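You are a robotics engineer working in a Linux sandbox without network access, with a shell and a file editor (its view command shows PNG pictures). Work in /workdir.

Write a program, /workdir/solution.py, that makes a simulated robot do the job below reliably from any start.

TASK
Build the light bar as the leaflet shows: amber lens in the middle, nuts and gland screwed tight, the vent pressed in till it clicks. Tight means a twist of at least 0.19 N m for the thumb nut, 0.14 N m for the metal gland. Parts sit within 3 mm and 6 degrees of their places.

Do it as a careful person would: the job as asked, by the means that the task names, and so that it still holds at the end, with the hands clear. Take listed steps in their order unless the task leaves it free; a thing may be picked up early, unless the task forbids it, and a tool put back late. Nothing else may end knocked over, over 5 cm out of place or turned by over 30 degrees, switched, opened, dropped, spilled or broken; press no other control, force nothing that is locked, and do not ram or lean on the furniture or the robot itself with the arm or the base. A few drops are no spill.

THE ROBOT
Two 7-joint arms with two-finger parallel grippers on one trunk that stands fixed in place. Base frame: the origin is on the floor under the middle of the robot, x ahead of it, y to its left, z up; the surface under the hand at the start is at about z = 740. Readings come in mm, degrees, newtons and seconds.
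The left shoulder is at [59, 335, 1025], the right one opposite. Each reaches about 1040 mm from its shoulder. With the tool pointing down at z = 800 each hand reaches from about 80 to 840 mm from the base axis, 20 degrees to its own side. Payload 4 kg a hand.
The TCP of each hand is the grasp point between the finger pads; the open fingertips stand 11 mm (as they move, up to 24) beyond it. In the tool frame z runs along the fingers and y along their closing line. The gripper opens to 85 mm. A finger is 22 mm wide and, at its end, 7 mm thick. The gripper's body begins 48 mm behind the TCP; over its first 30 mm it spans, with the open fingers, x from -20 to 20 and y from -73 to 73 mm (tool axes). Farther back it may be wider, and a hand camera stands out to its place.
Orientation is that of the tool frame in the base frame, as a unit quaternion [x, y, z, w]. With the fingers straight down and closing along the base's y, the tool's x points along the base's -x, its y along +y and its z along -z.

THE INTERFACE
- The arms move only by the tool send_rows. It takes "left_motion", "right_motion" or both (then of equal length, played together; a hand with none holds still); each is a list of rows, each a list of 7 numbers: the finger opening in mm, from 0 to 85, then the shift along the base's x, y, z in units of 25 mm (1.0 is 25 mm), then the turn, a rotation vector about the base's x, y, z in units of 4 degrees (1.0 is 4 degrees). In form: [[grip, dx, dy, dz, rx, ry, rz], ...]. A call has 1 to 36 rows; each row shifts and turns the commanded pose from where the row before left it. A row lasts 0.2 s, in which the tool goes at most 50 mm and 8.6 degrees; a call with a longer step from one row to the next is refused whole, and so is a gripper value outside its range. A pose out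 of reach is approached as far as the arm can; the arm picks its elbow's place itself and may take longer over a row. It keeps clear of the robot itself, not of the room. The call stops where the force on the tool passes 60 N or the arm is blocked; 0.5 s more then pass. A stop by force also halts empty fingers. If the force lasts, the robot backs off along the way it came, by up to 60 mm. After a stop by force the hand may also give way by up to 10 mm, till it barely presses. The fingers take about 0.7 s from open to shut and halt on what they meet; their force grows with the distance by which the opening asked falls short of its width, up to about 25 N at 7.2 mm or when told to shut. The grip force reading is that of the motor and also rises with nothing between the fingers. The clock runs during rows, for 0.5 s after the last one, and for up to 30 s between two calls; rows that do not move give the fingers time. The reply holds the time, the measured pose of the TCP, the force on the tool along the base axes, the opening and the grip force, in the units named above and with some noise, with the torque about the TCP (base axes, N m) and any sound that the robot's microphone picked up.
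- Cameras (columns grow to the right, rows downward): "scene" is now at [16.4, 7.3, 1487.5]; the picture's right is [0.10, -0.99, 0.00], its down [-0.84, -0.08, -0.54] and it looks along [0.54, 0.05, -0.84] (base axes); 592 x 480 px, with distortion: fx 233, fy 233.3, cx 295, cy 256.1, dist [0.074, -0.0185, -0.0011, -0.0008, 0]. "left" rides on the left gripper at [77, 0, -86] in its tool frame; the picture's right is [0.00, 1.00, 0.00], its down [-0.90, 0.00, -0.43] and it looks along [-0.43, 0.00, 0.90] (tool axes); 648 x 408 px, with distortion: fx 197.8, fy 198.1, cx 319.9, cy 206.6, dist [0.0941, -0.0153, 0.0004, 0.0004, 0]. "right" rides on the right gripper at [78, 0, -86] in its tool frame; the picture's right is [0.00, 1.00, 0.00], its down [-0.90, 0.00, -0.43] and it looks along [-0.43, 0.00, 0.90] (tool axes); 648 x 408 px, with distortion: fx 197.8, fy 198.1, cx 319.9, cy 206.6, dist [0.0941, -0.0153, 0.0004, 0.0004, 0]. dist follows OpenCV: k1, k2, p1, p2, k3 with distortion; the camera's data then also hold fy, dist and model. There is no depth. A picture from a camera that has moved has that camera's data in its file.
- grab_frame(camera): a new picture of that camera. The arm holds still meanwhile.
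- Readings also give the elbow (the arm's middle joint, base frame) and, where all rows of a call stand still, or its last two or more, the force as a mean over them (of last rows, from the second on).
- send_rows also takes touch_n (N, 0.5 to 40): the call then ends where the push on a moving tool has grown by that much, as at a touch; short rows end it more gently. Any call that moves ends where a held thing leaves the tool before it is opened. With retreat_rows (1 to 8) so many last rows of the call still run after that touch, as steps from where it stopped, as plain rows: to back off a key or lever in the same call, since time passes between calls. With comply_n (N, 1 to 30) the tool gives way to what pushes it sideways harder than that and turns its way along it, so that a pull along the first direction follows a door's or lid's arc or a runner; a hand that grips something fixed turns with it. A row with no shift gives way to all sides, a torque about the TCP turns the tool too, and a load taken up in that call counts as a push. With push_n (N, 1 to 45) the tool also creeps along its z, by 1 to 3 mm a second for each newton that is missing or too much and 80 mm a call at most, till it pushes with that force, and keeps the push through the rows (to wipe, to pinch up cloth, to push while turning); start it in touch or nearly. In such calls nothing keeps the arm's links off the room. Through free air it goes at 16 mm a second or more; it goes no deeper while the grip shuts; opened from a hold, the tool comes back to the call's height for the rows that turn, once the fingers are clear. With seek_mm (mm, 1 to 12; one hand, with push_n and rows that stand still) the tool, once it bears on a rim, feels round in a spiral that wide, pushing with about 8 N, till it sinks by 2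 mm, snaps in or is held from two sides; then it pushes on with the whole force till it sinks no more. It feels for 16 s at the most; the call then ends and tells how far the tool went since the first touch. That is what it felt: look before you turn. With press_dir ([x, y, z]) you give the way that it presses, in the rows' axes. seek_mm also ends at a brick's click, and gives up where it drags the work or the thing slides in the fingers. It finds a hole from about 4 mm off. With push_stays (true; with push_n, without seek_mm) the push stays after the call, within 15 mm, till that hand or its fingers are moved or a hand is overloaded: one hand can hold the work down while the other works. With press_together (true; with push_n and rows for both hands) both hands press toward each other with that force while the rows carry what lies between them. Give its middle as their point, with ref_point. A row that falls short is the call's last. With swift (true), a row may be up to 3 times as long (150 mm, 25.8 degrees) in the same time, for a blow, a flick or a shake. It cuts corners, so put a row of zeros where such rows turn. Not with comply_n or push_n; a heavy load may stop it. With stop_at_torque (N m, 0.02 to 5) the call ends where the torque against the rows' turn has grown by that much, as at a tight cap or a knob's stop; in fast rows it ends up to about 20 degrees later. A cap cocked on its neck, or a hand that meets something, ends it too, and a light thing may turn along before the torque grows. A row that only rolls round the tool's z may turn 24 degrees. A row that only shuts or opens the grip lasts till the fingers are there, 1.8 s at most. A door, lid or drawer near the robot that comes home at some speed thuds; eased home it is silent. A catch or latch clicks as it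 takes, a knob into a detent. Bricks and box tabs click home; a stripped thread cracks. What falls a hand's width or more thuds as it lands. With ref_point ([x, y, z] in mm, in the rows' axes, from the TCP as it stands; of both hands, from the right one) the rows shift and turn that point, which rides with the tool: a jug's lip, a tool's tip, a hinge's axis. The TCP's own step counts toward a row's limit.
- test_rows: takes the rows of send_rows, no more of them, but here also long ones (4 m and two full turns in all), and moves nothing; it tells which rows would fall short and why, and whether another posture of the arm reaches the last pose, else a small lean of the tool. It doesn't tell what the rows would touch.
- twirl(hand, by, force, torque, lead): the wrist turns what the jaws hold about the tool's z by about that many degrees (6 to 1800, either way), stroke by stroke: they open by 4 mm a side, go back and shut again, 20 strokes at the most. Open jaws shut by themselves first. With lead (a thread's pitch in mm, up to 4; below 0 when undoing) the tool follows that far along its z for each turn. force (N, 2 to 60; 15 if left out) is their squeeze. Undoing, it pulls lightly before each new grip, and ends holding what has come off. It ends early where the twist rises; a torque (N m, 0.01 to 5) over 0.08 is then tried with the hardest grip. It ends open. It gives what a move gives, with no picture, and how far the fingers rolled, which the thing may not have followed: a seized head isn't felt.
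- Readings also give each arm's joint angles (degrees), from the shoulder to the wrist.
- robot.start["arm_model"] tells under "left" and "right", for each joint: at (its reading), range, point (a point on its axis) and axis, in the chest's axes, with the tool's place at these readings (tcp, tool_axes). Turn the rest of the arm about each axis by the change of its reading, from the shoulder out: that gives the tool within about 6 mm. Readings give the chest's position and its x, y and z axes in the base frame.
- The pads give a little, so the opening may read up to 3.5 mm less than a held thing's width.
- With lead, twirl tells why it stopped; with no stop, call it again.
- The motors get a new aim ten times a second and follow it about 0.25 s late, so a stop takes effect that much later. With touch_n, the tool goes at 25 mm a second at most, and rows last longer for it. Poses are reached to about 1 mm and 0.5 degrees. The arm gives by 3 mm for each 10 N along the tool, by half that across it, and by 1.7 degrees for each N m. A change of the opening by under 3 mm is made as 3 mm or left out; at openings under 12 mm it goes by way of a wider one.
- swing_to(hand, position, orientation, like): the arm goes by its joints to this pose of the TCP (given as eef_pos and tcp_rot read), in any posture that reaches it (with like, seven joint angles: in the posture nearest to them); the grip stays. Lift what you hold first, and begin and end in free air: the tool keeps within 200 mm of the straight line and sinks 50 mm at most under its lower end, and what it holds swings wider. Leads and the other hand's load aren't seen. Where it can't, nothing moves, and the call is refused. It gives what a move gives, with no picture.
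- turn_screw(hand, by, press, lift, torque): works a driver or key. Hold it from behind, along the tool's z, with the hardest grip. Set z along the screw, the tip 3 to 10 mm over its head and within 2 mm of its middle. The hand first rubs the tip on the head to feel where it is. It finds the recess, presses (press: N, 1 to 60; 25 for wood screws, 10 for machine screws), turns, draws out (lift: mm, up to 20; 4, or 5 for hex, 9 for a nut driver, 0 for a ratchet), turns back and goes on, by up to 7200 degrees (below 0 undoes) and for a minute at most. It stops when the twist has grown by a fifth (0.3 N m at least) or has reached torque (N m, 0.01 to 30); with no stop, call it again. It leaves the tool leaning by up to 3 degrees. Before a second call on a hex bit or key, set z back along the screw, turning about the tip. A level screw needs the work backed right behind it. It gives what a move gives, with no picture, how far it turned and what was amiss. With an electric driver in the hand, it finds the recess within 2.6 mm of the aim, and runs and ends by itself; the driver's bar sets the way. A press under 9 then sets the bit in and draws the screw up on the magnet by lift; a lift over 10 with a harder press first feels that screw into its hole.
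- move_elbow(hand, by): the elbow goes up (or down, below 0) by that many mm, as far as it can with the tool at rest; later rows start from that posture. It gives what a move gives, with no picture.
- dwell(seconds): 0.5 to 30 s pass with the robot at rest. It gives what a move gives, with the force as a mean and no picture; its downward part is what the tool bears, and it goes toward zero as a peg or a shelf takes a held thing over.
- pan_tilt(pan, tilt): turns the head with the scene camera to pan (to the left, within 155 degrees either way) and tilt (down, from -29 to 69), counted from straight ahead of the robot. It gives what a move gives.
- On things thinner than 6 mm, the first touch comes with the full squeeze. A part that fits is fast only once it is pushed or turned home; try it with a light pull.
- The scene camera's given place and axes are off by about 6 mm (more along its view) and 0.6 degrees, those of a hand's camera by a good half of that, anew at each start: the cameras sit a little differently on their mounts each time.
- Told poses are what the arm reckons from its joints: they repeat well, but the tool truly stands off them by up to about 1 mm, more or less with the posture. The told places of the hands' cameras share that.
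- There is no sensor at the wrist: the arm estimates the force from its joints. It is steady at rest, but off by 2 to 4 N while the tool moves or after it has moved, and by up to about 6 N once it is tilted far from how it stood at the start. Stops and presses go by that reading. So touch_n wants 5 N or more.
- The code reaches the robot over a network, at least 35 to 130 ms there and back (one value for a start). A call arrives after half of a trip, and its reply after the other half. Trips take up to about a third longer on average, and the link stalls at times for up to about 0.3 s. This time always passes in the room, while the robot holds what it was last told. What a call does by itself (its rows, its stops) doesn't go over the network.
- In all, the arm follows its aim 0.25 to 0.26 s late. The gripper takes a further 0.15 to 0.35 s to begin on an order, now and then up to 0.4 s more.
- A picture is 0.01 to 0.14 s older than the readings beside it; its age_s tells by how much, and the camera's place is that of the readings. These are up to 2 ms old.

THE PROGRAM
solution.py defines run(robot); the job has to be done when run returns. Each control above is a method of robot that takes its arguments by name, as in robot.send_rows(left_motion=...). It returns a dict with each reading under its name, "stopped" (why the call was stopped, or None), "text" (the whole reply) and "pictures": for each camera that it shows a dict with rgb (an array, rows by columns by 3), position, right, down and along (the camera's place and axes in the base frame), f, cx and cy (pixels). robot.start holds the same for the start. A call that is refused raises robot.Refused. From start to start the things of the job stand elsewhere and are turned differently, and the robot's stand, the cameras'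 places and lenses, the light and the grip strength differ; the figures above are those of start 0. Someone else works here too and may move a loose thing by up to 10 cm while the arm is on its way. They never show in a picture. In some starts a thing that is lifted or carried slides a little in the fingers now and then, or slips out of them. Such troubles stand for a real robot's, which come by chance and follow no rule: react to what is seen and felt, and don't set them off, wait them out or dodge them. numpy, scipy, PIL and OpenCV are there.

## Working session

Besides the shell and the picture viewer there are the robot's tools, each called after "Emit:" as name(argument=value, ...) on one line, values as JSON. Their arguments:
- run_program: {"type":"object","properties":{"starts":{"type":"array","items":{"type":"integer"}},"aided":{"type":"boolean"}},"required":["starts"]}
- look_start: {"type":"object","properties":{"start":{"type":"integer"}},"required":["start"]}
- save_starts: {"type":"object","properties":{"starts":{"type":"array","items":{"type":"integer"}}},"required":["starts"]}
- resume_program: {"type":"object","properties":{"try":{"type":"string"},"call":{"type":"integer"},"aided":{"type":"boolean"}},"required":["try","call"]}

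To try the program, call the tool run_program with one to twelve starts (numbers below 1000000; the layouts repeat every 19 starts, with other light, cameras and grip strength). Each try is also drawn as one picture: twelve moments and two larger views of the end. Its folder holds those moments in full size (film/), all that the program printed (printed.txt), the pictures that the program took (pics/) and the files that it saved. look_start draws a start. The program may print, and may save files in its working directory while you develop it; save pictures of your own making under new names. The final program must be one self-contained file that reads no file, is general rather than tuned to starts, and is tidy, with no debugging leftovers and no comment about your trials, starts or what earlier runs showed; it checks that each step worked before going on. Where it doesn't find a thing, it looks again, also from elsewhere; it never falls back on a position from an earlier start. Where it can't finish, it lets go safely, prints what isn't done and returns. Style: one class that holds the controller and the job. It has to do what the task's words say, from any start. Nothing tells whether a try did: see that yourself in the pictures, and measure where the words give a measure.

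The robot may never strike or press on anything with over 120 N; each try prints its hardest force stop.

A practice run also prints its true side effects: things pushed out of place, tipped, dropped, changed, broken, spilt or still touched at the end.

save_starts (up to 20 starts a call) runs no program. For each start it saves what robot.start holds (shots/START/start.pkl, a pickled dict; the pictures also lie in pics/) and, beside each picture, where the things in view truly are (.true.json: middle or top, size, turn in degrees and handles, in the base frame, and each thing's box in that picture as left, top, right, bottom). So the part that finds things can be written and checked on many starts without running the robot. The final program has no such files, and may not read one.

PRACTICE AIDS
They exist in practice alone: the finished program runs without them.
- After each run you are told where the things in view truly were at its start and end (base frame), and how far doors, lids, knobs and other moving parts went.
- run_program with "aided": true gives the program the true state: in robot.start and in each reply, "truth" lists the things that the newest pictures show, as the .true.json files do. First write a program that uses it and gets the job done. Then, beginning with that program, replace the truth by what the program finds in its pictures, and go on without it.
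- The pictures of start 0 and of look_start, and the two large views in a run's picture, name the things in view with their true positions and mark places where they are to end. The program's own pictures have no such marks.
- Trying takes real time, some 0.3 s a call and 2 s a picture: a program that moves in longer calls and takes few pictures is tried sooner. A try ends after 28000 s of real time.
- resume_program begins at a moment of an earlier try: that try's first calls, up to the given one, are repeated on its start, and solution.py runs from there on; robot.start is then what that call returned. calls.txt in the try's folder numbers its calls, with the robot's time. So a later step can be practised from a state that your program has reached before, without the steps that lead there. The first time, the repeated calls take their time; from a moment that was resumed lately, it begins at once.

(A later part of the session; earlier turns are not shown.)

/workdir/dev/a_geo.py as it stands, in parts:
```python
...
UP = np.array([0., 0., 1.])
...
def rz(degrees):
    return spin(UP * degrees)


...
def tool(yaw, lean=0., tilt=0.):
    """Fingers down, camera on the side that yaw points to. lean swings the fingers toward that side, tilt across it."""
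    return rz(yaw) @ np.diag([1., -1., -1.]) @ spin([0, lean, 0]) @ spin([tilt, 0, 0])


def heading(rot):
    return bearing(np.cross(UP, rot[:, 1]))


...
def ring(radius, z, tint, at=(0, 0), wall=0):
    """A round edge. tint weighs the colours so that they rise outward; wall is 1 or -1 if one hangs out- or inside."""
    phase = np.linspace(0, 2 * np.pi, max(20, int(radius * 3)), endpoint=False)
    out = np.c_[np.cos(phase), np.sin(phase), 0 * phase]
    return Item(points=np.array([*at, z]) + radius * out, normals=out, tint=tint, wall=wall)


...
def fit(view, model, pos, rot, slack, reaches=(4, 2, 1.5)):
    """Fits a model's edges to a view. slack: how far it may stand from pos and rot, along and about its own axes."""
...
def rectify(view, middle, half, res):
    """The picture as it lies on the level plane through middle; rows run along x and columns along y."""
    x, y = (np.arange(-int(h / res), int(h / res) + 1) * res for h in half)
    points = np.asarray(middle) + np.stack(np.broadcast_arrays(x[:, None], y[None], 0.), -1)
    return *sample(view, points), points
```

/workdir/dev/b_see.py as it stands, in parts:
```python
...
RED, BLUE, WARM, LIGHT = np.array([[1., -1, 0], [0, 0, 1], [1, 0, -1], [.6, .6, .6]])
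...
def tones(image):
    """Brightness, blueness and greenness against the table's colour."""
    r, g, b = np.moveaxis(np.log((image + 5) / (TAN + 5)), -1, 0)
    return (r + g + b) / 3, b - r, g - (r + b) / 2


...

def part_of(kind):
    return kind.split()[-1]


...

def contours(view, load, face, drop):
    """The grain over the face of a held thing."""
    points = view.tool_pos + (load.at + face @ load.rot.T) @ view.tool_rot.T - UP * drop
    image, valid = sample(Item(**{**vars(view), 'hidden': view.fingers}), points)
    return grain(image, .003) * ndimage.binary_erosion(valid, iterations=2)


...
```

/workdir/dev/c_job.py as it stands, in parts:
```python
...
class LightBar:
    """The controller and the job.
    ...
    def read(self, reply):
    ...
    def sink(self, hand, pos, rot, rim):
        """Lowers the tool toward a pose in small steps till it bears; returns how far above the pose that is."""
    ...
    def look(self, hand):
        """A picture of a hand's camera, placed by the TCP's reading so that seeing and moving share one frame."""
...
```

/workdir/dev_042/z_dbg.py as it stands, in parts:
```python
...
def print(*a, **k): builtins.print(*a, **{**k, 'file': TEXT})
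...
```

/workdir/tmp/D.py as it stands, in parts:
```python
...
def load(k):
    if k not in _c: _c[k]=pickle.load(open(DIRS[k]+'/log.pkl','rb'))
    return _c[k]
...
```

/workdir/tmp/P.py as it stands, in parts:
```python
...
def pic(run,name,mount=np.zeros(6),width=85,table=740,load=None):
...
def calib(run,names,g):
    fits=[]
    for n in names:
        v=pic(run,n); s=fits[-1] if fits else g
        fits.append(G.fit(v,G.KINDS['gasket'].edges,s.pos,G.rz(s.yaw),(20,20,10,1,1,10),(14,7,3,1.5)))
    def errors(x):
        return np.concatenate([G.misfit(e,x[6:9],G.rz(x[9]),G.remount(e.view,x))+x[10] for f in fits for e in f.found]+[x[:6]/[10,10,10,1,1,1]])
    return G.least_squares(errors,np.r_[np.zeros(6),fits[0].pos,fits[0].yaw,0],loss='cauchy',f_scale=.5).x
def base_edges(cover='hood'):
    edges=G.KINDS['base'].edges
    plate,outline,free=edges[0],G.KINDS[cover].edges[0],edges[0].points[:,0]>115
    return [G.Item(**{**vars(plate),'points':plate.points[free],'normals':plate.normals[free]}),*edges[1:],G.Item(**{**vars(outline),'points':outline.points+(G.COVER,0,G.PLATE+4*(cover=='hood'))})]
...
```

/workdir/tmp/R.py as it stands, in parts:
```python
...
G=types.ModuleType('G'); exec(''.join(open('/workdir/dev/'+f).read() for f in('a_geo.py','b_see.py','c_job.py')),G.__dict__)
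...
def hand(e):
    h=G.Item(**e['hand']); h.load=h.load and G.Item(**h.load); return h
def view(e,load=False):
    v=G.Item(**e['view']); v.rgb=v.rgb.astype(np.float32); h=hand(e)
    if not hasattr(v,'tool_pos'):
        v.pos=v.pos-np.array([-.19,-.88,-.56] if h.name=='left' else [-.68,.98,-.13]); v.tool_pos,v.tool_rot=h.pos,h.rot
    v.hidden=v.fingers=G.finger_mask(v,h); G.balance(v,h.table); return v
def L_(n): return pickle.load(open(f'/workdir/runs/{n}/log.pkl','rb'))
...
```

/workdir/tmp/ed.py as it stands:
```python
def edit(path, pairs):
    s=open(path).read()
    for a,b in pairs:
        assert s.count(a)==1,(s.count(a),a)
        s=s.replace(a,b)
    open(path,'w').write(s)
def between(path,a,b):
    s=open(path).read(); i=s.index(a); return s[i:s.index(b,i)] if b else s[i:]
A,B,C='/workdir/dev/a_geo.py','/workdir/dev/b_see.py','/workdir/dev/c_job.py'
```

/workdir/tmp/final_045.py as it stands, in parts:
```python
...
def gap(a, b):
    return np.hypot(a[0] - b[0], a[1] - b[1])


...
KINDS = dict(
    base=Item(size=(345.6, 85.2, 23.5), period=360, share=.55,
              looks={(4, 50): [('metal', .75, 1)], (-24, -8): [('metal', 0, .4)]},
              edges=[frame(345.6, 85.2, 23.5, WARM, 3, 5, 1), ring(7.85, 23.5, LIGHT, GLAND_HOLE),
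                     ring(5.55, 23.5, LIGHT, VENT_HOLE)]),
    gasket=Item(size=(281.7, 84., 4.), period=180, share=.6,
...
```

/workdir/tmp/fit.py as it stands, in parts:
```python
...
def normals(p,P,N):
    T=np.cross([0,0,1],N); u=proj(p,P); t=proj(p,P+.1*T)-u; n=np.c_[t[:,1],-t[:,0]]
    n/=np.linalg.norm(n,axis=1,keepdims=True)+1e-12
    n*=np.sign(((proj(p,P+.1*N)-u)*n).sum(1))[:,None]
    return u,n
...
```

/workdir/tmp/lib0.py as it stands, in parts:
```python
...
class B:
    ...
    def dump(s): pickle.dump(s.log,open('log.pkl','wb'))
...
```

View /workdir/tmp/a.png

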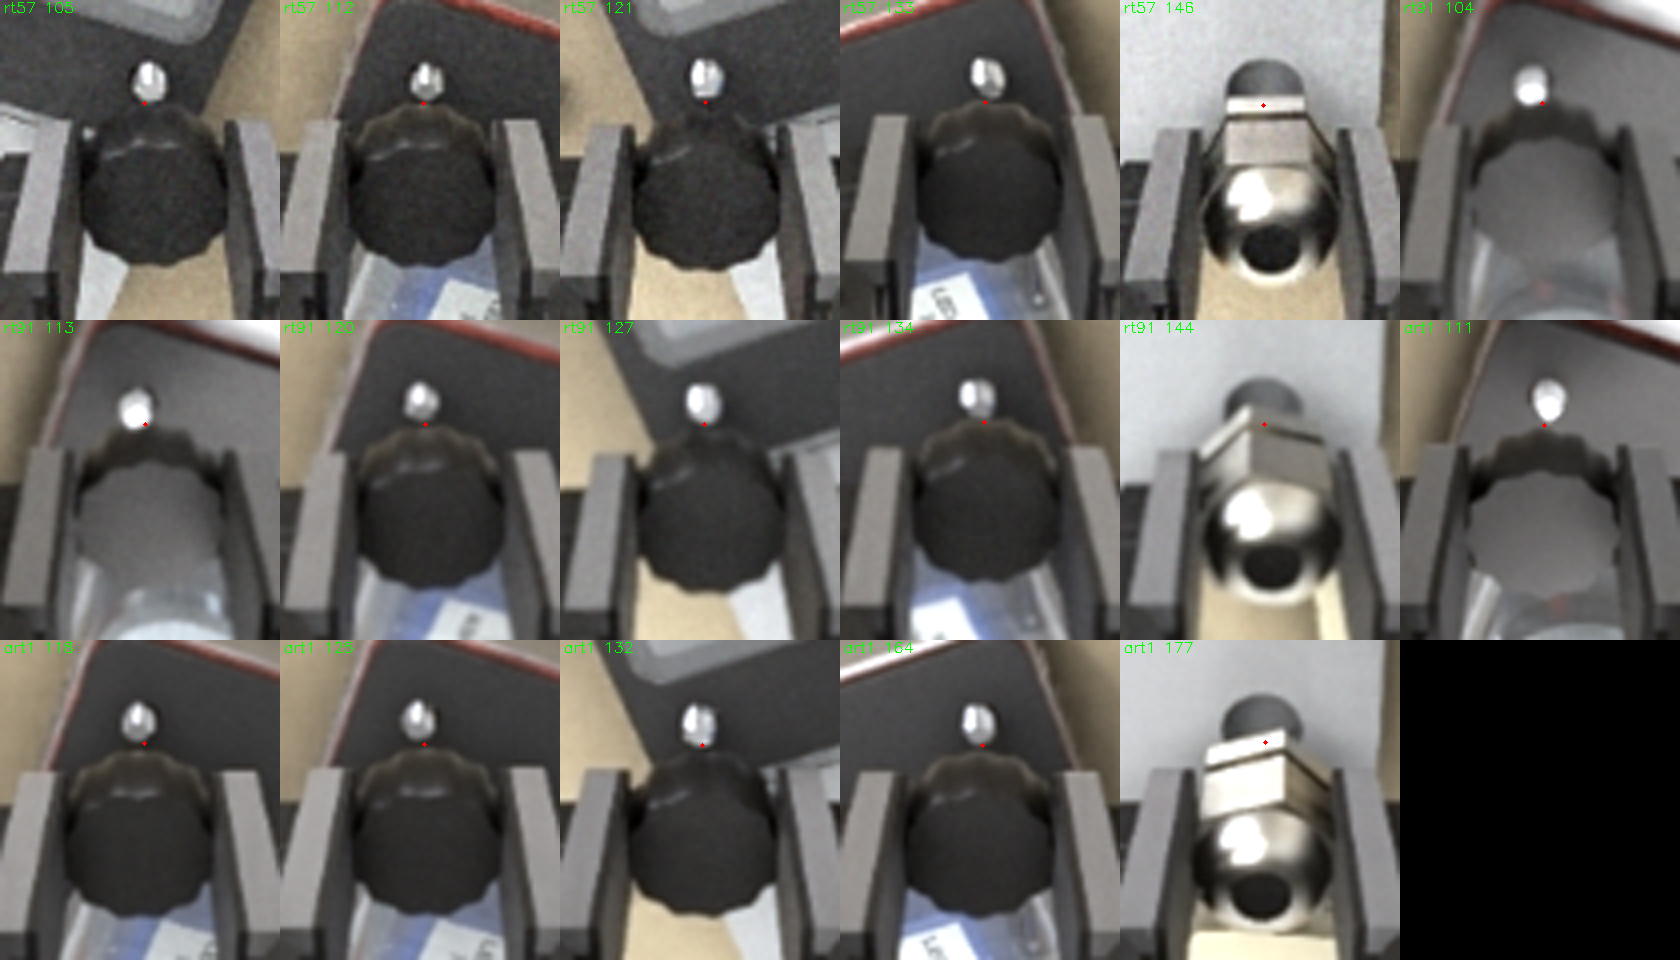

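```bash
cd /workdir/tmp && cat > t3.py <<'E'
from R import *
from P import pic,calib
import re
def blob(v,at):
    img,valid,p=G.rectify(v,at,(7,7),.25)
    l=G.tones(img)[0]; lo=np.median(l); m=l>(lo+min(np.percentile(l,97),lo+1.0))/2
    lab,n=G.ndimage.label(G.ndimage.binary_fill_holes(m)); k=np.argmax(np.bincount(lab[m]))
    return p[lab==k].mean(0),(lab==k).sum()/16
rows=[]
for d in sorted(glob.glob('../runs/039_*')+glob.glob('../runs/042_*')):
    n=d.split('/')[-1]; L=L_(n); txt=open(d+'/dev.txt').read()
    for i,e in enumerate(L):
        if e['tag']=='take:held' and e['kind']=='nut': held=e
        if e['tag']=='take:hover' and e['kind']=='nut': hov=e
        if e['tag']=='place' and e['kind']=='nut':
            v=view(e); h=hand(e); b,yaw=e['base']; foot=b+G.rz(yaw)@e['step']
            s,area=blob(v,foot-G.UP*2); ds=h.rot.T@(s-foot+G.UP*2)
            vh=view(held); hh=hand(held); nf=hh.pos+hh.rot@hh.load.at
            vh.hidden=vh.hidden*False
            r=G.ring(12.3,17.8,G.LIGHT,wall=1); keep=(r.normals@hh.rot[:,0])<-.45; r.points,r.normals=r.points[keep],r.normals[keep]
            f=G.fit(vh,[r],nf,np.eye(3),(3,3,0,0,0,0),(3,1.5)); dn=hh.rot.T@(f.pos-nf)
            m=re.search(rf'\[{i} place\] drop (\S+)\n\s+seat \(0, 0\) (\S+) err.*\n.*confirm \[.*?\] (\S+)',txt)
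            nxt=[x for x in L[i+1:i+5] if x['tag'] in('locate','inspect')]
            rows.append((n,i,h.name,*ds[:2],area,*dn[:2],f.share,*(m.groups() if m else(9,9,9))))
pickle.dump(rows,open('t3.pkl','wb'))
a=np.array([r[3:] for r in rows],float)
print('stud x,y,area, nut x,y,share: mean',a.mean(0),'sd',a.std(0))
off=a[:,:2]-a[:,3:5]; off-=np.median(off,0); print('off sd',off.std(0))
for k in np.argsort(-np.linalg.norm(off,axis=1))[:16]: print(rows[k][:3],off[k],a[k])
E
python3 t3.py
```

```text
stud x,y,area, nut x,y,share: mean [ 0.65 -0.15 46.61 -0.38  0.04  0.97  0.05 -0.13  0.74] sd [0.68 0.59 5.27 0.39 0.2  0.08 0.39 0.48 0.13]
off sd [0.79 0.59]
('042_start91', 104, 'right') [-3.34 -1.64] [-1.   -2.02 37.5   1.19 -0.2   1.    0.    2.2   0.26]
('042_start91', 113, 'right') [-3.29 -1.18] [-1.63 -1.66 39.25  0.51 -0.31  1.    0.    1.9   0.65]
('039_start18', 134, 'left') [-0.96  1.45] [ 0.34  1.06 45.    0.15 -0.21  0.92  0.    0.2   0.71]
('042_start70', 138, 'left') [ 1.51 -0.62] [ 1.61 -0.48 49.12 -1.06  0.32  1.    0.   -0.4   0.73]
('039_start9', 113, 'left') [-1.49 -0.57] [-0.96 -0.65 32.94 -0.63  0.1   0.92  0.   -0.5   0.91]
('039_start10', 126, 'left') [-1.49 -0.26] [-0.91 -0.16 38.62 -0.57  0.28  1.    0.   -0.    0.86]
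('042_start57', 105, 'right') [-1.12  0.98] [ 0.08  1.07 49.94  0.04  0.27  1.    0.   -0.3   0.58]
('039_start5', 116, 'left') [-1.38  0.56] [-0.8   0.69 34.   -0.58  0.31  1.    0.   -0.4   0.95]
('042_start64', 123, 'right') [1.48 0.03] [ 2.19 -0.04 49.31 -0.45  0.11  1.    0.   -0.4   0.77]
('039_start12', 131, 'left') [ 0.34 -1.44] [ 1.29 -1.66 47.25 -0.21 -0.04  0.46  0.    0.1   0.73]
('042_start73', 136, 'right') [-1.44  0.25] [-0.54  0.18 48.88 -0.26  0.11  1.    0.    0.4   0.54]
('042_start64', 109, 'right') [0.77 1.1 ] [ 1.66  0.85 41.19 -0.27 -0.07  1.    0.   -0.4   0.91]
('039_start1', 111, 'right') [-0.35  1.2 ] [ 0.4   1.05 38.   -0.41  0.02  1.    0.   -0.7   0.62]
('042_start73', 157, 'right') [1.19 0.29] [ 1.83  0.06 54.44 -0.52 -0.04  1.    0.    0.    0.82]
('039_start1', 125, 'right') [ 0.   -1.19] [ 0.81 -1.34 42.81 -0.35  0.02  1.    0.   -0.3   0.95]
('042_start76', 129, 'left') [ 1.02 -0.47] [ 1.91 -0.9  47.   -0.27 -0.25  1.    0.   -0.    0.68]
```

```bash
cd /workdir/tmp && grep -n -B3 -A6 "0.33$" ../runs/039_start1/dev.txt | cut -c1-200 | head -30; cat > t4.py <<'E'
from P import *
exec(open('t3.py').read().split('rows=[]')[0])
run='045_start100'
x=calib(run,[f'{n:03d}_left' for n in(17,21,25,28,32,35,39,42)],G.Item(pos=np.array([494,-4,752.]),yaw=86.))
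v=pic(run,'837_left',x[:6],24,x[8]-12,True); foot=np.array([650.4,177.9,740.6+37.7])
s,area=blob(v,foot-G.UP*2); print(s,v.tool_rot.T@(s-foot+G.UP*2),area,v.tool_pos)
vh=pic(run,'831_left',x[:6],24,x[8]-12,True); vh.hidden=vh.hidden*False
nf=vh.tool_pos+vh.tool_rot@[0,0,32.4]
r=G.ring(12.3,17.8,G.LIGHT,wall=1); keep=(r.normals@vh.tool_rot[:,0])<-.45; r.points,r.normals=r.points[keep],r.normals[keep]
f=G.fit(vh,[r],nf,np.eye(3),(3,3,0,0,0,0),(3,1.5)); print(nf,vh.tool_rot.T@(f.pos-nf),f.share)
ims=[]
for n in('831_left','835_left','837_left'):
    im=cv2.imread(f'../runs/{run}/pics/{n}.png')[190:280,280:365]; ims.append(cv2.resize(im,None,fx=6,fy=6,interpolation=cv2.INTER_CUBIC))
cv2.imwrite('a.png',np.hstack(ims))
print([r for r in pickle.load(open('t3.pkl','rb')) if r[0]=='039_start1'])
E
python3 t4.py
```

```text
150-   [116 take:held]   [117 locate]   base right [ 515.5 -126.4  740.5] -86.77 0.82 174
151-   drop 0.0   [118 place] drop 0.0
152-   seat (0, 0) 0.7 err [0.  0.1 0.7] [ 0.2 -0.1  0.2] 3.1
153:   [119 shows]   confirm [-0.4 -0.4] 0.33
154-   [120 shows]   confirm [ 1.  -0.6] 0.14
155-Setback: the nut has not stayed in its place
156-   [121 inspect]   inspect right nut [ 443. -411.  740.] ['nut', 'nut', 'lying nut', 'lying nut'] [('nut', 442.7, -411.9, 739.9, -0.0, 0.94), ('nut', 382.4, -330.8, 739.9, -0.0, 0.9)]
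157-   grasp right -15 z [ 0.  0. -1.] True 1.3
158-   [122 take:hover]   hover [-0.2  0.3 -0. ] 0.0 1.0
159-   took nut err [ 0.3 -0.4 -0.3] width 24.1
[649.96 179.71 776.3 ] [ 1.5  -1.11 -0.01] 39.6875 [649.93 177.2  829.44]
[489.98 136.81 739.06] [-1.23  0.39  0.  ] 1.0
[('039_start1', 111, 'right', 0.3996258091504681, 1.0466904329849755, 38.0, -0.4107452922083675, 0.02252331437488531, 1.0, '0.0', '-0.7', '0.62'), ('039_start1', 118, 'right', 0.37292663899631434, -1.1062288455147913, 43.0, -0.7813473763313672, -0.013556330335952816, 1.0, '0.0', '0.7', '0.33'), ('039_start1', 125, 'right', 0.8056242811669427, -1.3434641234278366, 42.8125, -0.3531355114919381, 0.024913030542353876, 1.0, '0.0', '-0.3', '0.95'), ('039_start1', 132, 'right', -0.15544147578747766, -0.7387279734486293, 52.9375, -0.6350574386202896, -0.04512623846987114, 1.0, '0.0', '-0.7', '0.71'), ('039_start1', 164, 'right', 0.4489616544580006, -0.8755221268253456, 46.125, -0.9715385072380874, 0.014219230615002567, 0.9166666666666666, '0.0', '-0.2', '0.81')]
```

View /workdir/tmp/a.png

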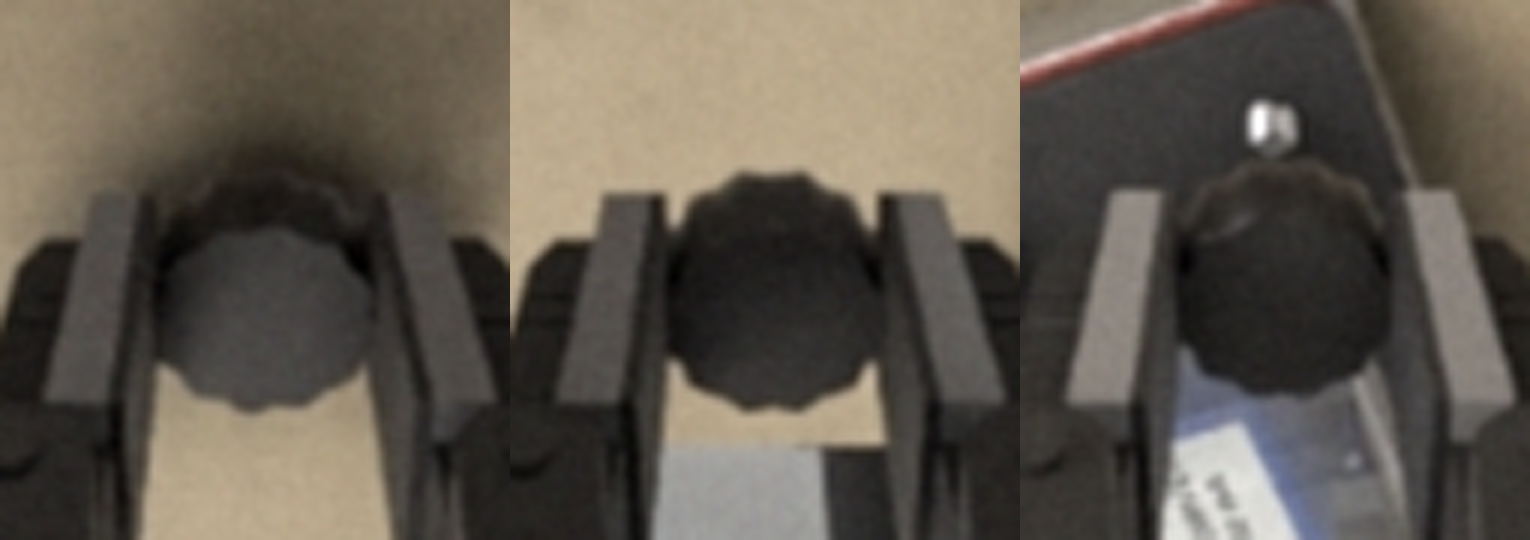

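```bash
cd /workdir && cat > solution.py <<'E'
import numpy as np
def run(robot):
    def show(tag, r):
        print(tag, r['left_eef_pos'], r['left_force'], r['left_wrist_torque'], r['left_grip_width'], r.get('stopped'), end='')
    def truth():
        g = robot.grab_frame(camera='left')
        print('   ', [(t['name'][-4:], t['centre'], t['tilt']) for t in g['truth'] if ('nut' in t['name'] and t['centre'][1] > 100) or 'base' in t['name']])
    show('start', robot.start); truth()
    for k in range(3):
        show('tw', robot.send_rows(left_motion=2 * [[14, 0, 0, 0, 0, 0, -1.5]] + 2 * [[14, 0, 0, 0, 0, 0, 0]]))
        truth()
    show('open', robot.send_rows(left_motion=[[33, 0, 0, 0, 0, 0, 0]])); truth()
    show('up', robot.send_rows(left_motion=3*[[33, 0, 0, .45, 0, 0, 0]])); truth()
E
```

```text
(no output)
```

Emit:
resume_program(try="045_start100", call=785, aided=true)

```text
start 100: the program ran to its end; ended at 1468 s after 11 calls; force stops 0; side effects: none; picture: runs/048_start100/film.png
truly, at the start (base frame, mm): finned lamp base middle [613.0, 21.0, 759.0], turned -92.0 degrees; potted driver middle [698.0, 276.0, 751.0], turned -107.0 degrees; led module middle [559.0, 346.0, 744.0], turned 169.0 degrees; reflector cup middle [805.0, 274.0, 752.0], turned 1.0 degrees; flood lens middle [562.0, 497.0, 749.0], turned -116.0 degrees; led module middle [458.0, 413.0, 744.0], turned -130.0 degrees; reflector cup middle [546.0, 268.0, 752.0], turned 89.0 degrees; amber lens middle [727.0, 444.0, 749.0], turned 13.0 degrees; led module middle [898.0, 194.0, 744.0], turned -158.0 degrees; reflector cup middle [457.0, 180.0, 752.0], turned 104.0 degrees; flood lens middle [633.0, 247.0, 749.0], turned -85.0 degrees; lamp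 gasket middle [494.0, -4.0, 754.0], turned -94.0 degrees; lamp hood middle [727.0, 26.0, 761.0], turned -93.0 degrees; thumb nut middle [763.0, -172.0, 749.0], turned 158.0 degrees; thumb nut middle [446.0, -227.0, 749.0], turned -25.0 degrees; thumb nut middle [755.0, -253.0, 749.0], turned -62.0 degrees
truly, at the end (base frame, mm): finned lamp base middle [612.0, 24.0, 759.0], turned -92.0 degrees; potted driver middle [616.0, 129.0, 775.0], turned 88.0 degrees; led module middle [613.0, 34.0, 768.0], turned 88.0 degrees; flood lens middle [615.0, 81.0, 794.0], turned 138.0 degrees; led module middle [615.0, 81.0, 768.0], turned 88.0 degrees; amber lens middle [613.0, 34.0, 794.0], turned -95.0 degrees; led module middle [611.0, -13.0, 768.0], turned 88.0 degrees; reflector cup middle [615.0, 81.0, 778.0], turned 29.0 degrees; flood lens middle [611.0, -13.0, 794.0], turned -117.0 degrees; lamp gasket middle [613.0, 56.0, 766.0], turned -92.0 degrees; lamp hood middle [614.0, 55.0, 789.0], turned -92.0 degrees; thumb nut middle [656.0, 172.0, 784.0], turned -126.0 degrees; thumb nut middle [637.0, -70.0, 782.0], turned 68.0 degrees; thumb nut middle [581.0, -69.0, 782.0], turned 22.0 degrees; thumb nut middle [590.0, 181.0, 782.0], turned -162.0 degrees; metal gland middle [468.0, -332.0, 752.0], turned -53.0 degrees
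start [650.0, 178.2, 813.9] [-2.7, -0.2, 4.7] [0.31, 0.08, -0.01] 23.9 None    [('base', [612.0, 24.0, 759.0], 0), (' nut', [649.0, 178.0, 788.0], 2), (' nut', [589.0, 181.0, 782.0], 0)]
tw [650.3, 177.1, 813.9] [-0.8, -1.0, 4.6] [0.25, 0.35, 0.02] 23.9 None    [('base', [612.0, 24.0, 759.0], 0), (' nut', [650.0, 176.0, 788.0], 2), (' nut', [589.0, 181.0, 782.0], 0)]
tw [650.1, 176.9, 814.0] [-2.5, -2.0, 4.4] [0.01, 0.09, 0.06] 23.9 None    [('base', [612.0, 24.0, 759.0], 0), (' nut', [649.0, 176.0, 788.0], 2), (' nut', [590.0, 181.0, 782.0], 0)]
tw [650.0, 176.9, 813.9] [-2.0, -1.4, 4.3] [0.09, 0.18, -0.03] 23.9 None    [('base', [612.0, 24.0, 759.0], 0), (' nut', [649.0, 176.0, 788.0], 2), (' nut', [590.0, 181.0, 782.0], 0)]
open [649.9, 176.9, 813.9] [-1.1, -0.1, -0.1] [0.1, 0.04, 0.04] 33.2 None    [('base', [612.0, 24.0, 759.0], 0), (' nut', [656.0, 172.0, 784.0], 55), (' nut', [590.0, 181.0, 782.0], 0)]
up [649.8, 178.7, 844.6] [-0.2, 0.3, -1.0] [0.1, 0.2, -0.05] 33.2 None    [('base', [612.0, 24.0, 759.0], 0), (' nut', [656.0, 172.0, 784.0], 55), (' nut', [590.0, 181.0, 782.0], 0)]
```

```bash
cd /workdir && cp tmp/final_045.py solution.py && cd tmp && cat > t5.py <<'E'
from R import *
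exec(open('t3.py').read().split('rows=[]')[0].replace('from P import pic,calib',''))
D=[]
for d in sorted(glob.glob('../runs/036_*')+glob.glob('../runs/039_*')+glob.glob('../runs/042_*')):
    n=d.split('/')[-1]
    try: L=L_(n)
    except: continue
    for i,e in enumerate(L):
        if e['tag']=='take:held' and e['kind']=='nut': held=e
        if e['tag']=='place' and e['kind']=='nut':
            v=view(e); h=hand(e); b,yaw=e['base']; foot=b+G.rz(yaw)@e['step']
            vh=view(held); hh=hand(held)
            near=lambda ent:min((np.array(t['centre']) for t in ent['truth'] or [] if 'nut' in t['name']),key=lambda c:G.gap(c,foot),default=np.zeros(3))
            t0,t1=near(e),near(L[i+1]); nf=h.pos+h.rot@h.load.at
            true=h.rot.T@((t1-t0)-(foot-nf)) if G.gap(t0,foot)<6 and G.gap(t1,foot)<6 else np.full(3,np.nan)
            D.append(dict(n=n,i=i,v=v,h=h,foot=foot,vh=vh,hh=hh,true=true[:2]))
for x in D:
    for k in('v','vh'): x[k]=vars(x[k])
    for k in('h','hh'): x[k]={**vars(x[k]),'load':vars(x[k].load)}
pickle.dump(D,open('t5.pkl','wb')); print(len(D))
E
python3 t5.py; cat > t6.py <<'E'
from R import *
exec(open('t3.py').read().split('rows=[]')[0].replace('from P import pic,calib',''))
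D=pickle.load(open('t5.pkl','rb'))
T=np.array([x['true'] for x in D]); ok=~np.isnan(T[:,0]); print('true',ok.sum(),T[ok].mean(0),T[ok].std(0))
N=[]
for x in D:
    vh=G.Item(**x['vh']); hh=x['hh']; nf=hh['pos']+hh['rot']@hh['load']['at']
    f=G.fit(vh,G.KINDS['nut'].edges,nf,np.eye(3),(2,2,0,0,0,0),(3,1.5)); N.append([*(hh['rot'].T@(f.pos-nf))[:2],f.share,f.hits])
N=np.array(N); print('nut',N.mean(0),N.std(0),N.min(0))
def rep(tag,S):
    S=np.array(S); off=S[:,:2]-N[:,:2]
    print(tag,'mean',S.mean(0),'sd',S.std(0)[:2],'min',S.min(0)[2:],'off sd',off.std(0),'resid',(off-T)[ok].mean(0),(off-T)[ok].std(0),'no nut',(S[:,:2]-T)[ok].std(0),'corr',[np.corrcoef(off[ok,k],T[ok,k])[0,1].round(2) for k in(0,1)])
S=[]
for x in D:
    v=G.Item(**x['v']); s,a=blob(v,x['foot']-G.UP*2); S.append((x['h']['rot'].T@(s-x['foot']+G.UP*2))[:2].tolist()+[a])
rep('blob',S)
for tag,E in [('both',[G.ring(2.6,.5,-G.LIGHT,wall=1),G.ring(3,-5.2,-G.LIGHT,wall=-1)]),('both2',[G.ring(3,-.5,-G.LIGHT,wall=1),G.ring(3,-5.2,-G.LIGHT,wall=-1)]),('tip',[G.ring(2.9,-.5,-G.LIGHT,wall=1)]),('foot',[G.ring(3,-5.2,-G.LIGHT,wall=-1)])]:
    S=[]
    for x in D:
        v=G.Item(**x['v']); f=G.fit(v,E,x['foot'],np.eye(3),(2,2,0,0,0,0),(4,2,1.5)); S.append([*(x['h']['rot'].T@(f.pos-x['foot']))[:2],f.share,f.hits])
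    rep(tag,S)
E
python3 t6.py
```

```text
Traceback (most recent call last):
  File "/workdir/tmp/t5.py", line 14, in <module>
    t0,t1=near(e),near(L[i+1]); nf=h.pos+h.rot@h.load.at
                                               ^^^^^^^^^
AttributeError: 'NoneType' object has no attribute 'at'
Traceback (most recent call last):
  File "/workdir/tmp/t6.py", line 3, in <module>
    D=pickle.load(open('t5.pkl','rb'))
                  ~~~~^^^^^^^^^^^^^^^
FileNotFoundError: [Errno 2] No such file or directory: 't5.pkl'
```

```bash
cd /workdir/tmp && sed -i "s/if e\['tag'\]=='place' and e\['kind'\]=='nut':/if e['tag']=='place' and e['kind']=='nut' and e['hand']['load']:/" t5.py && python3 t5.py && python3 t6.py
```

```text
126
true 96 [0.09 0.01] [0.56 0.57]
nut [-0.43  0.04  0.98 10.39] [0.36 0.19 0.1  1.13] [-1.47 -0.45  0.36  4.  ]
blob mean [ 0.8  -0.17 44.02] sd [0.71 0.57] min [23.69] off sd [0.8  0.56] resid [ 1.12 -0.18] [0.76 0.89] no nut [0.71 0.88] corr [0.47, -0.18]
both mean [ 0.14 -0.07  0.86 18.46] sd [0.53 0.51] min [0.38 8.  ] off sd [0.66 0.5 ] resid [ 0.45 -0.07] [0.64 0.83] no nut [0.59 0.83] corr [0.49, -0.16]
both2 mean [ 0.12 -0.07  0.88 18.79] sd [0.52 0.51] min [0.43 9.  ] off sd [0.65 0.5 ] resid [ 0.43 -0.08] [0.63 0.83] no nut [0.58 0.83] corr [0.49, -0.17]
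tip mean [ 0.41 -0.02  0.93 10.17] sd [0.76 0.56] min [0.36 4.  ] off sd [0.85 0.55] resid [ 0.77 -0.05] [0.95 0.86] no nut [0.93 0.85] corr [0.21, -0.16]
foot mean [-0.1  -0.09  0.97 10.06] sd [0.65 0.51] min [0.7 7. ] off sd [0.74 0.51] resid [ 0.19 -0.09] [0.73 0.84] no nut [0.71 0.84] corr [0.43, -0.15]
```

```bash
cd /workdir/tmp && cat > t7.py <<'E'
from P import *
import re
D=pickle.load(open('t5.pkl','rb')); Ls={}; E=base_edges(); ST=[G.ring(3,-.5,-G.LIGHT,wall=1),G.ring(3,-5.2,-G.LIGHT,wall=-1)]
out=[]
for x in D:
    L=Ls.setdefault(x['n'],None) or L_(x['n']); Ls={x['n']:L}
    e=L[x['i']]; b,yaw=e['base']; R=x['h']['rot']
    def st(ent):
        v=view(ent); f=G.fit(v,E,b,G.rz(yaw),(6,6,.3,0,0,3),(3,1.5)); return f.pos+f.rot@e['step']
    mv=R.T@(st(L[x['i']+1])-st(L[x['i']-1]))
    vh=G.Item(**x['vh']); hh=x['hh']; nf=hh['pos']+hh['rot']@hh['load']['at']
    dn=hh['rot'].T@(G.fit(vh,G.KINDS['nut'].edges,nf,np.eye(3),(2,2,0,0,0,0),(3,1.5)).pos-nf)
    f=G.fit(G.Item(**x['v']),ST,x['foot'],np.eye(3),(2,2,0,0,0,0),(4,2,1.5)); ds=R.T@(f.pos-x['foot'])
    m=re.search(rf"\[{x['i']} place\] drop (\S+)\n\s+seat \(0, 0\) (\S+) err \[(.*?)\]",open(f"../runs/{x['n']}/dev.txt").read())
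    err=R.T@np.array(m.group(3).split(),float) if m else np.zeros(3)
    out.append([*ds[:2],*dn[:2],*mv[:2],*err[:2],float(m.group(2)) if m else 0,f.share])
A=np.array(out); pickle.dump(A,open('t7.pkl','wb'))
import matplotlib
E
python3 t7.py 2>&1 | tail -1; cat > t8.py <<'E'
from R import *
A=pickle.load(open('t7.pkl','rb')); D=pickle.load(open('t5.pkl','rb'))
im=np.full((500,1000,3),255,np.uint8)
for k in(0,1):
    off=A[:,k]-A[:,2+k]; y=A[:,6+k]-A[:,4+k]
    print('xy'[k],'corr off',np.corrcoef(off,y)[0,1].round(2),'stud only',np.corrcoef(A[:,k],y)[0,1].round(2),'mv sd',A[:,4+k].std().round(2),'mean y',y.mean().round(2),'fit',np.linalg.lstsq(np.c_[A[:,k],A[:,2+k],np.ones(len(A))],y,rcond=None)[0])
    c=np.array([250+500*k,250])
    for t in range(-3,4):
        cv2.line(im,(c[0]+70*t,20),(c[0]+70*t,480),(200,)*3 if t else (0,)*3); cv2.line(im,(c[0]-230,250+70*t),(c[0]+230,250+70*t),(200,)*3 if t else (0,)*3)
    for o,v,h in zip(off,y,A[:,8]): cv2.circle(im,(int(c[0]+70*o),int(250-70*v)),3,(0,0,255) if h>.6 else (255,0,0),-1)
cv2.imwrite('a.png',im)
E
python3 t8.py
```

```text
ModuleNotFoundError: No module named 'matplotlib'
x corr off 0.55 stud only 0.48 mv sd 0.28 mean y 0.1 fit [ 0.43 -0.36 -0.1 ]
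y corr off 0.54 stud only 0.53 mv sd 0.66 mean y -0.03 fit [ 0.66 -0.41  0.04]
```

View /workdir/tmp/a.png

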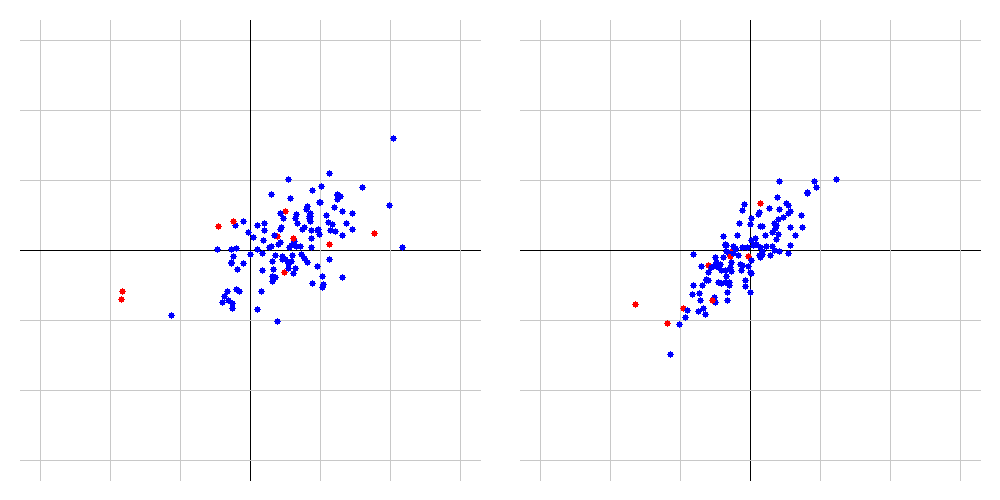

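```bash
cd /workdir/tmp && cat > t9.py <<'E'
from P import *
import re
E=base_edges(); out=[]; ims=[]
HOLE=[G.ring(7.85,1,G.LIGHT,wall=-1)]
for d in sorted(glob.glob('../runs/036_*')+glob.glob('../runs/039_*')+glob.glob('../runs/042_*')):
    n=d.split('/')[-1]; L=L_(n)
    for i,e in enumerate(L):
        if e['tag']=='take:held': held=e
        if e['tag']=='place' and e['kind']=='gland' and e['hand']['load']:
            v=view(e); h=hand(e); b,yaw=e['base']; foot=b+G.rz(yaw)@e['step']; vh=view(held); hh=hand(held); R=h.rot
            def st(ent):
                f=G.fit(view(ent),E,b,G.rz(yaw),(6,6,.3,0,0,3),(3,1.5)); return f.pos+f.rot@e['step']
            mv=R.T@(st(L[i+1])-st(L[i-1])); nf=hh.pos+hh.rot@hh.load.at
            g=G.fit(vh,G.KINDS['gland'].edges,nf,np.eye(3),(2,2,0,0,0,0),(4,2,1.5)); dn=hh.rot.T@(g.pos-nf)
            f=G.fit(v,HOLE,foot,np.eye(3),(2,2,0,0,0,0),(4,2,1.5)); ds=R.T@(f.pos-foot)
            m=re.search(rf"\[{i} place\] drop (\S+)\n\s+seat \(0, 0\) (\S+) err \[(.*?)\]",open(d+"/dev.txt").read())
            err=R.T@np.array(m.group(3).split(),float)
            print(n,ds[:2],round(f.share,2),dn[:2],round(g.share,2),'off',(ds-dn)[:2],'pull',(err-mv)[:2],m.group(2))
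            out.append([*(ds-dn)[:2],*(err-mv)[:2],*ds[:2],*dn[:2]])
A=np.array(out); print(A.mean(0),A.std(0),[np.corrcoef(A[:,k],A[:,2+k])[0,1] for k in(0,1)])
E
python3 t9.py
```

```text
036_start1 [-0.14 -0.86] 1.0 [-0.31 -0.02] 0.9 off [ 0.17 -0.84] pull [ 0.14 -0.56] 0.0
036_start12 [ 0.18 -0.78] 1.0 [-0.43 -0.17] 0.95 off [ 0.62 -0.61] pull [ 0.85 -3.77] 1.7
036_start12 [ 0.1  -0.46] 1.0 [-0.49 -0.17] 0.9 off [ 0.59 -0.3 ] pull [ 0.32 -0.39] -0.1
036_start14 [-0.15  0.54] 1.0 [-0.59  0.45] 0.95 off [0.44 0.09] pull [0.01 0.45] -0.1
036_start3 [-0.07  0.22] 1.0 [-0.75 -0.07] 1.0 off [0.68 0.28] pull [-0.04  0.28] -0.2
036_start5 [ 0.24 -0.88] 1.0 [-0.03 -0.16] 1.0 off [ 0.28 -0.72] pull [ 0.34 -0.83] -0.0
036_start6 [0.08 0.16] 1.0 [-0.47  0.3 ] 1.0 off [ 0.55 -0.13] pull [-0.17  0.28] -0.3
036_start8 [-0.03 -0.23] 1.0 [-0.54  0.07] 1.0 off [ 0.51 -0.3 ] pull [ 0.19 -0.07] -0.7
036_start9 [ 0.4  -0.34] 1.0 [-0.4   0.19] 1.0 off [ 0.8  -0.53] pull [ 0.64 -0.74] -0.0
039_start1 [ 0.05 -0.72] 1.0 [-0.76 -0.09] 1.0 off [ 0.81 -0.63] pull [ 0.12 -0.63] -0.5
039_start10 [0.34 0.03] 1.0 [-0.72  0.13] 1.0 off [ 1.06 -0.1 ] pull [0.27 0.  ] 0.1
039_start12 [-0.07 -0.19] 1.0 [-0.31  0.14] 0.95 off [ 0.24 -0.32] pull [-0.04 -0.75] -0.3
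039_start14 [-0.53 -0.37] 1.0 [-0.43  0.15] 1.0 off [-0.1  -0.52] pull [-0.53 -0.32] -0.5
039_start17 [-0.33 -0.12] 1.0 [0.25 0.  ] 0.95 off [-0.58 -0.12] pull [-0.51  0.21] 0.3
039_start18 [ 0.35 -0.2 ] 1.0 [ 0.07 -0.05] 1.0 off [ 0.27 -0.15] pull [-0.01 -0.61] -0.1
039_start3 [-0.31  0.17] 1.0 [-0.06 -0.09] 1.0 off [-0.24  0.26] pull [-0.57  0.8 ] -0.1
039_start5 [-0.01 -0.16] 1.0 [-0.62  0.24] 1.0 off [ 0.61 -0.4 ] pull [0.56 0.2 ] -0.1
039_start6 [-0.19  0.11] 1.0 [-0.49  0.06] 1.0 off [0.3  0.05] pull [-0.43 -0.18] -0.5
039_start8 [-0.2   0.35] 1.0 [-0.68  0.24] 0.95 off [0.48 0.12] pull [ 0.17 -0.66] 0.1
039_start9 [ 0.2  -0.24] 1.0 [-0.2   0.14] 1.0 off [ 0.4  -0.38] pull [-0.35 -0.37] -0.5
042_start57 [-0.09  0.23] 1.0 [-0.58  0.46] 0.95 off [ 0.49 -0.24] pull [-0.17  0.35] -0.3
042_start61 [0.24 0.42] 1.0 [-0.53  0.53] 1.0 off [ 0.78 -0.11] pull [0.46 0.3 ] 0.0
042_start64 [ 0.05 -0.12] 1.0 [-0.57  0.34] 1.0 off [ 0.63 -0.45] pull [ 0.17 -0.31] -0.4
042_start68 [0.19 0.39] 1.0 [-0.53 -0.03] 1.0 off [0.72 0.42] pull [0.29 0.63] -0.4
042_start70 [-0.    0.14] 1.0 [-0.95 -0.02] 1.0 off [0.95 0.16] pull [0.81 0.05] -0.3
042_start72 [0.4 0.2] 1.0 [-0.44  0.54] 1.0 off [ 0.84 -0.34] pull [0.36 0.21] -0.1
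042_start73 [-0.32 -0.57] 1.0 [-0.3   0.03] 1.0 off [-0.03 -0.6 ] pull [ 0.45 -0.81] 0.1
042_start76 [0.14 0.48] 1.0 [0.01 0.3 ] 0.95 off [0.13 0.18] pull [0.39 0.68] -0.2
042_start80 [-0.22 -0.02] 1.0 [-0.6   0.39] 1.0 off [ 0.38 -0.41] pull [ 0.35 -0.05] -0.2
042_start83 [0.17 0.3 ] 1.0 [-0.51  0.53] 1.0 off [ 0.68 -0.23] pull [ 0.38 -0.06] -0.2
042_start87 [0.64 0.06] 1.0 [-0.25  0.27] 1.0 off [ 0.89 -0.21] pull [0.18 0.19] -3.3
042_start91 [-0.25 -0.18] 1.0 [-0.31 -0.46] 1.0 off [0.06 0.28] pull [0.02 0.48] -0.1
[ 0.45 -0.21  0.15 -0.19  0.03 -0.08 -0.42  0.13] [0.36 0.32 0.36 0.79 0.25 0.39 0.26 0.24] [0.5992127714640373, 0.5836627543694336]
```

```bash
cd /workdir && cat > tmp/e_servo.py <<'E'
from ed import *
edit(B,[
('''

def part_of(kind):''','''# The top of a held nut, and the tip and the root of a stud from where the nut's foot comes to rest on it.
NUT_TOP = [ring(12.3, 18.6, LIGHT, wall=1)]
STUD = [ring(3., -.5, -LIGHT, wall=1), ring(3., -5.2, -LIGHT, wall=-1)]


def part_of(kind):'''),
('''def contours(view, load, face, drop):''','''def offset(view, edges, pos):
    """How far round edges next to the fingers lie from where they are expected; zero if they don't show."""
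    found = fit(Item(**{**vars(view), 'hidden': view.fingers}), edges, pos, np.eye(3), (2, 2, 0, 0, 0, 0))
    return (found.pos - pos) * (found.share > .55)


def contours(view, load, face, drop):'''),
])
E
cd tmp && python3 e_servo.py && cd .. && sed -n '/^LYING/,/^def part_of/p' dev/b_see.py && cat > dev/z_range.py <<'E'


def run(robot):
    import builtins
    real = robot
    class Shim:
        def __getattr__(self, name): return getattr(real, name)
    robot = Shim(); start = dict(real.start)
    start['pictures'] = {n: real.grab_frame(camera=n)['pictures'][n] for n in ('left', 'right')}
    robot.start = start
    job = LightBar(robot); job.keep = lambda *a: None
    hand = job.hands[0]; job.hands[1].parked = True
    hand.mount = np.array([-1.97, 4.25, -2.7, 0, .01, .08]); hand.table = 740.05; hand.opening = 14.
    rot = tool(heading(hand.rot)); at = np.array([0, 0, 32.4 + 2.3])
    foot = np.array([650.4, 177.9, 778.3]); home = foot.copy(); rng = np.random.default_rng(SEED)
    def hover():
        job.go(hand, (foot + UP * 22 - rot @ at, rot), hold=2)
        v = job.look(hand)
        return foot + offset(v, STUD, foot), rot.T @ offset(v, NUT_TOP, hand.pos + hand.rot @ at)
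    foot, dn = hover()
    for k in range(COUNT):
        r = RADII[k % len(RADII)]; a = rng.uniform(0, 6.283); o = r * np.array([np.cos(a), np.sin(a), 0])
        if o @ (foot - home) > 0: o = -o
        pos = foot + o - rot @ (at + dn); trace = []
        go = job.go
        def spy(*a, **k):
            go(*a, **k); trace.append(f'{hand.pos[2] - pos[2]:.1f}/{hand.force:.0f}')
        job.go = spy
        try: h = job.sink(hand, pos, rot, 6)
        except Setback as e: h = 99
        job.go = go
        err = rot.T @ (hand.pos - pos)
        t = [(t['centre'][2], t['tilt']) for t in real.grab_frame(camera='left')['truth'] if 'nut' in t['name'] and gap(t['centre'], foot) < 15]
        job.go(hand, (hand.aim[0] + UP * 12, rot), step=5)
        old = foot; foot, dn = hover()
        left = rot.T @ (old + o - foot) + err
        builtins.print(f'{r} o {(rot.T @ o)[:2].round(1)} h {h:.1f} left {left[:2].round(1)} dn {dn[:2].round(1)} {t}', ' '.join(trace[-5:]), 'BAD' if np.hypot(*left[:2]) > 1.3 else '')
SEED, COUNT, RADII = 1, 48, (.5, 1, 1.5, 2)
E
./build.sh && cat dev/z_range.py >> solution.py
```

```text
LYING = ([(-1.3, -5.5, -3, 7, 12), (.65, -9.5, -6.5, 7, 12), (.65, -2, 2, 7, 12), (.5, 10, 14, 0, 7),
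          (-.5, -15, -11, 0, 12)],
         [(4, -10, 12, 0, 6.5), (-2, -10, 12, 8, 12), (-1, 18, 21, 0, 7), (-1, -21, -18, 0, 7)])
# The top of a held nut, and the tip and the root of a stud from where the nut's foot comes to rest on it.
NUT_TOP = [ring(12.3, 18.6, LIGHT, wall=1)]
STUD = [ring(3., -.5, -LIGHT, wall=1), ring(3., -5.2, -LIGHT, wall=-1)]


def part_of(kind):
1246 solution.py
```

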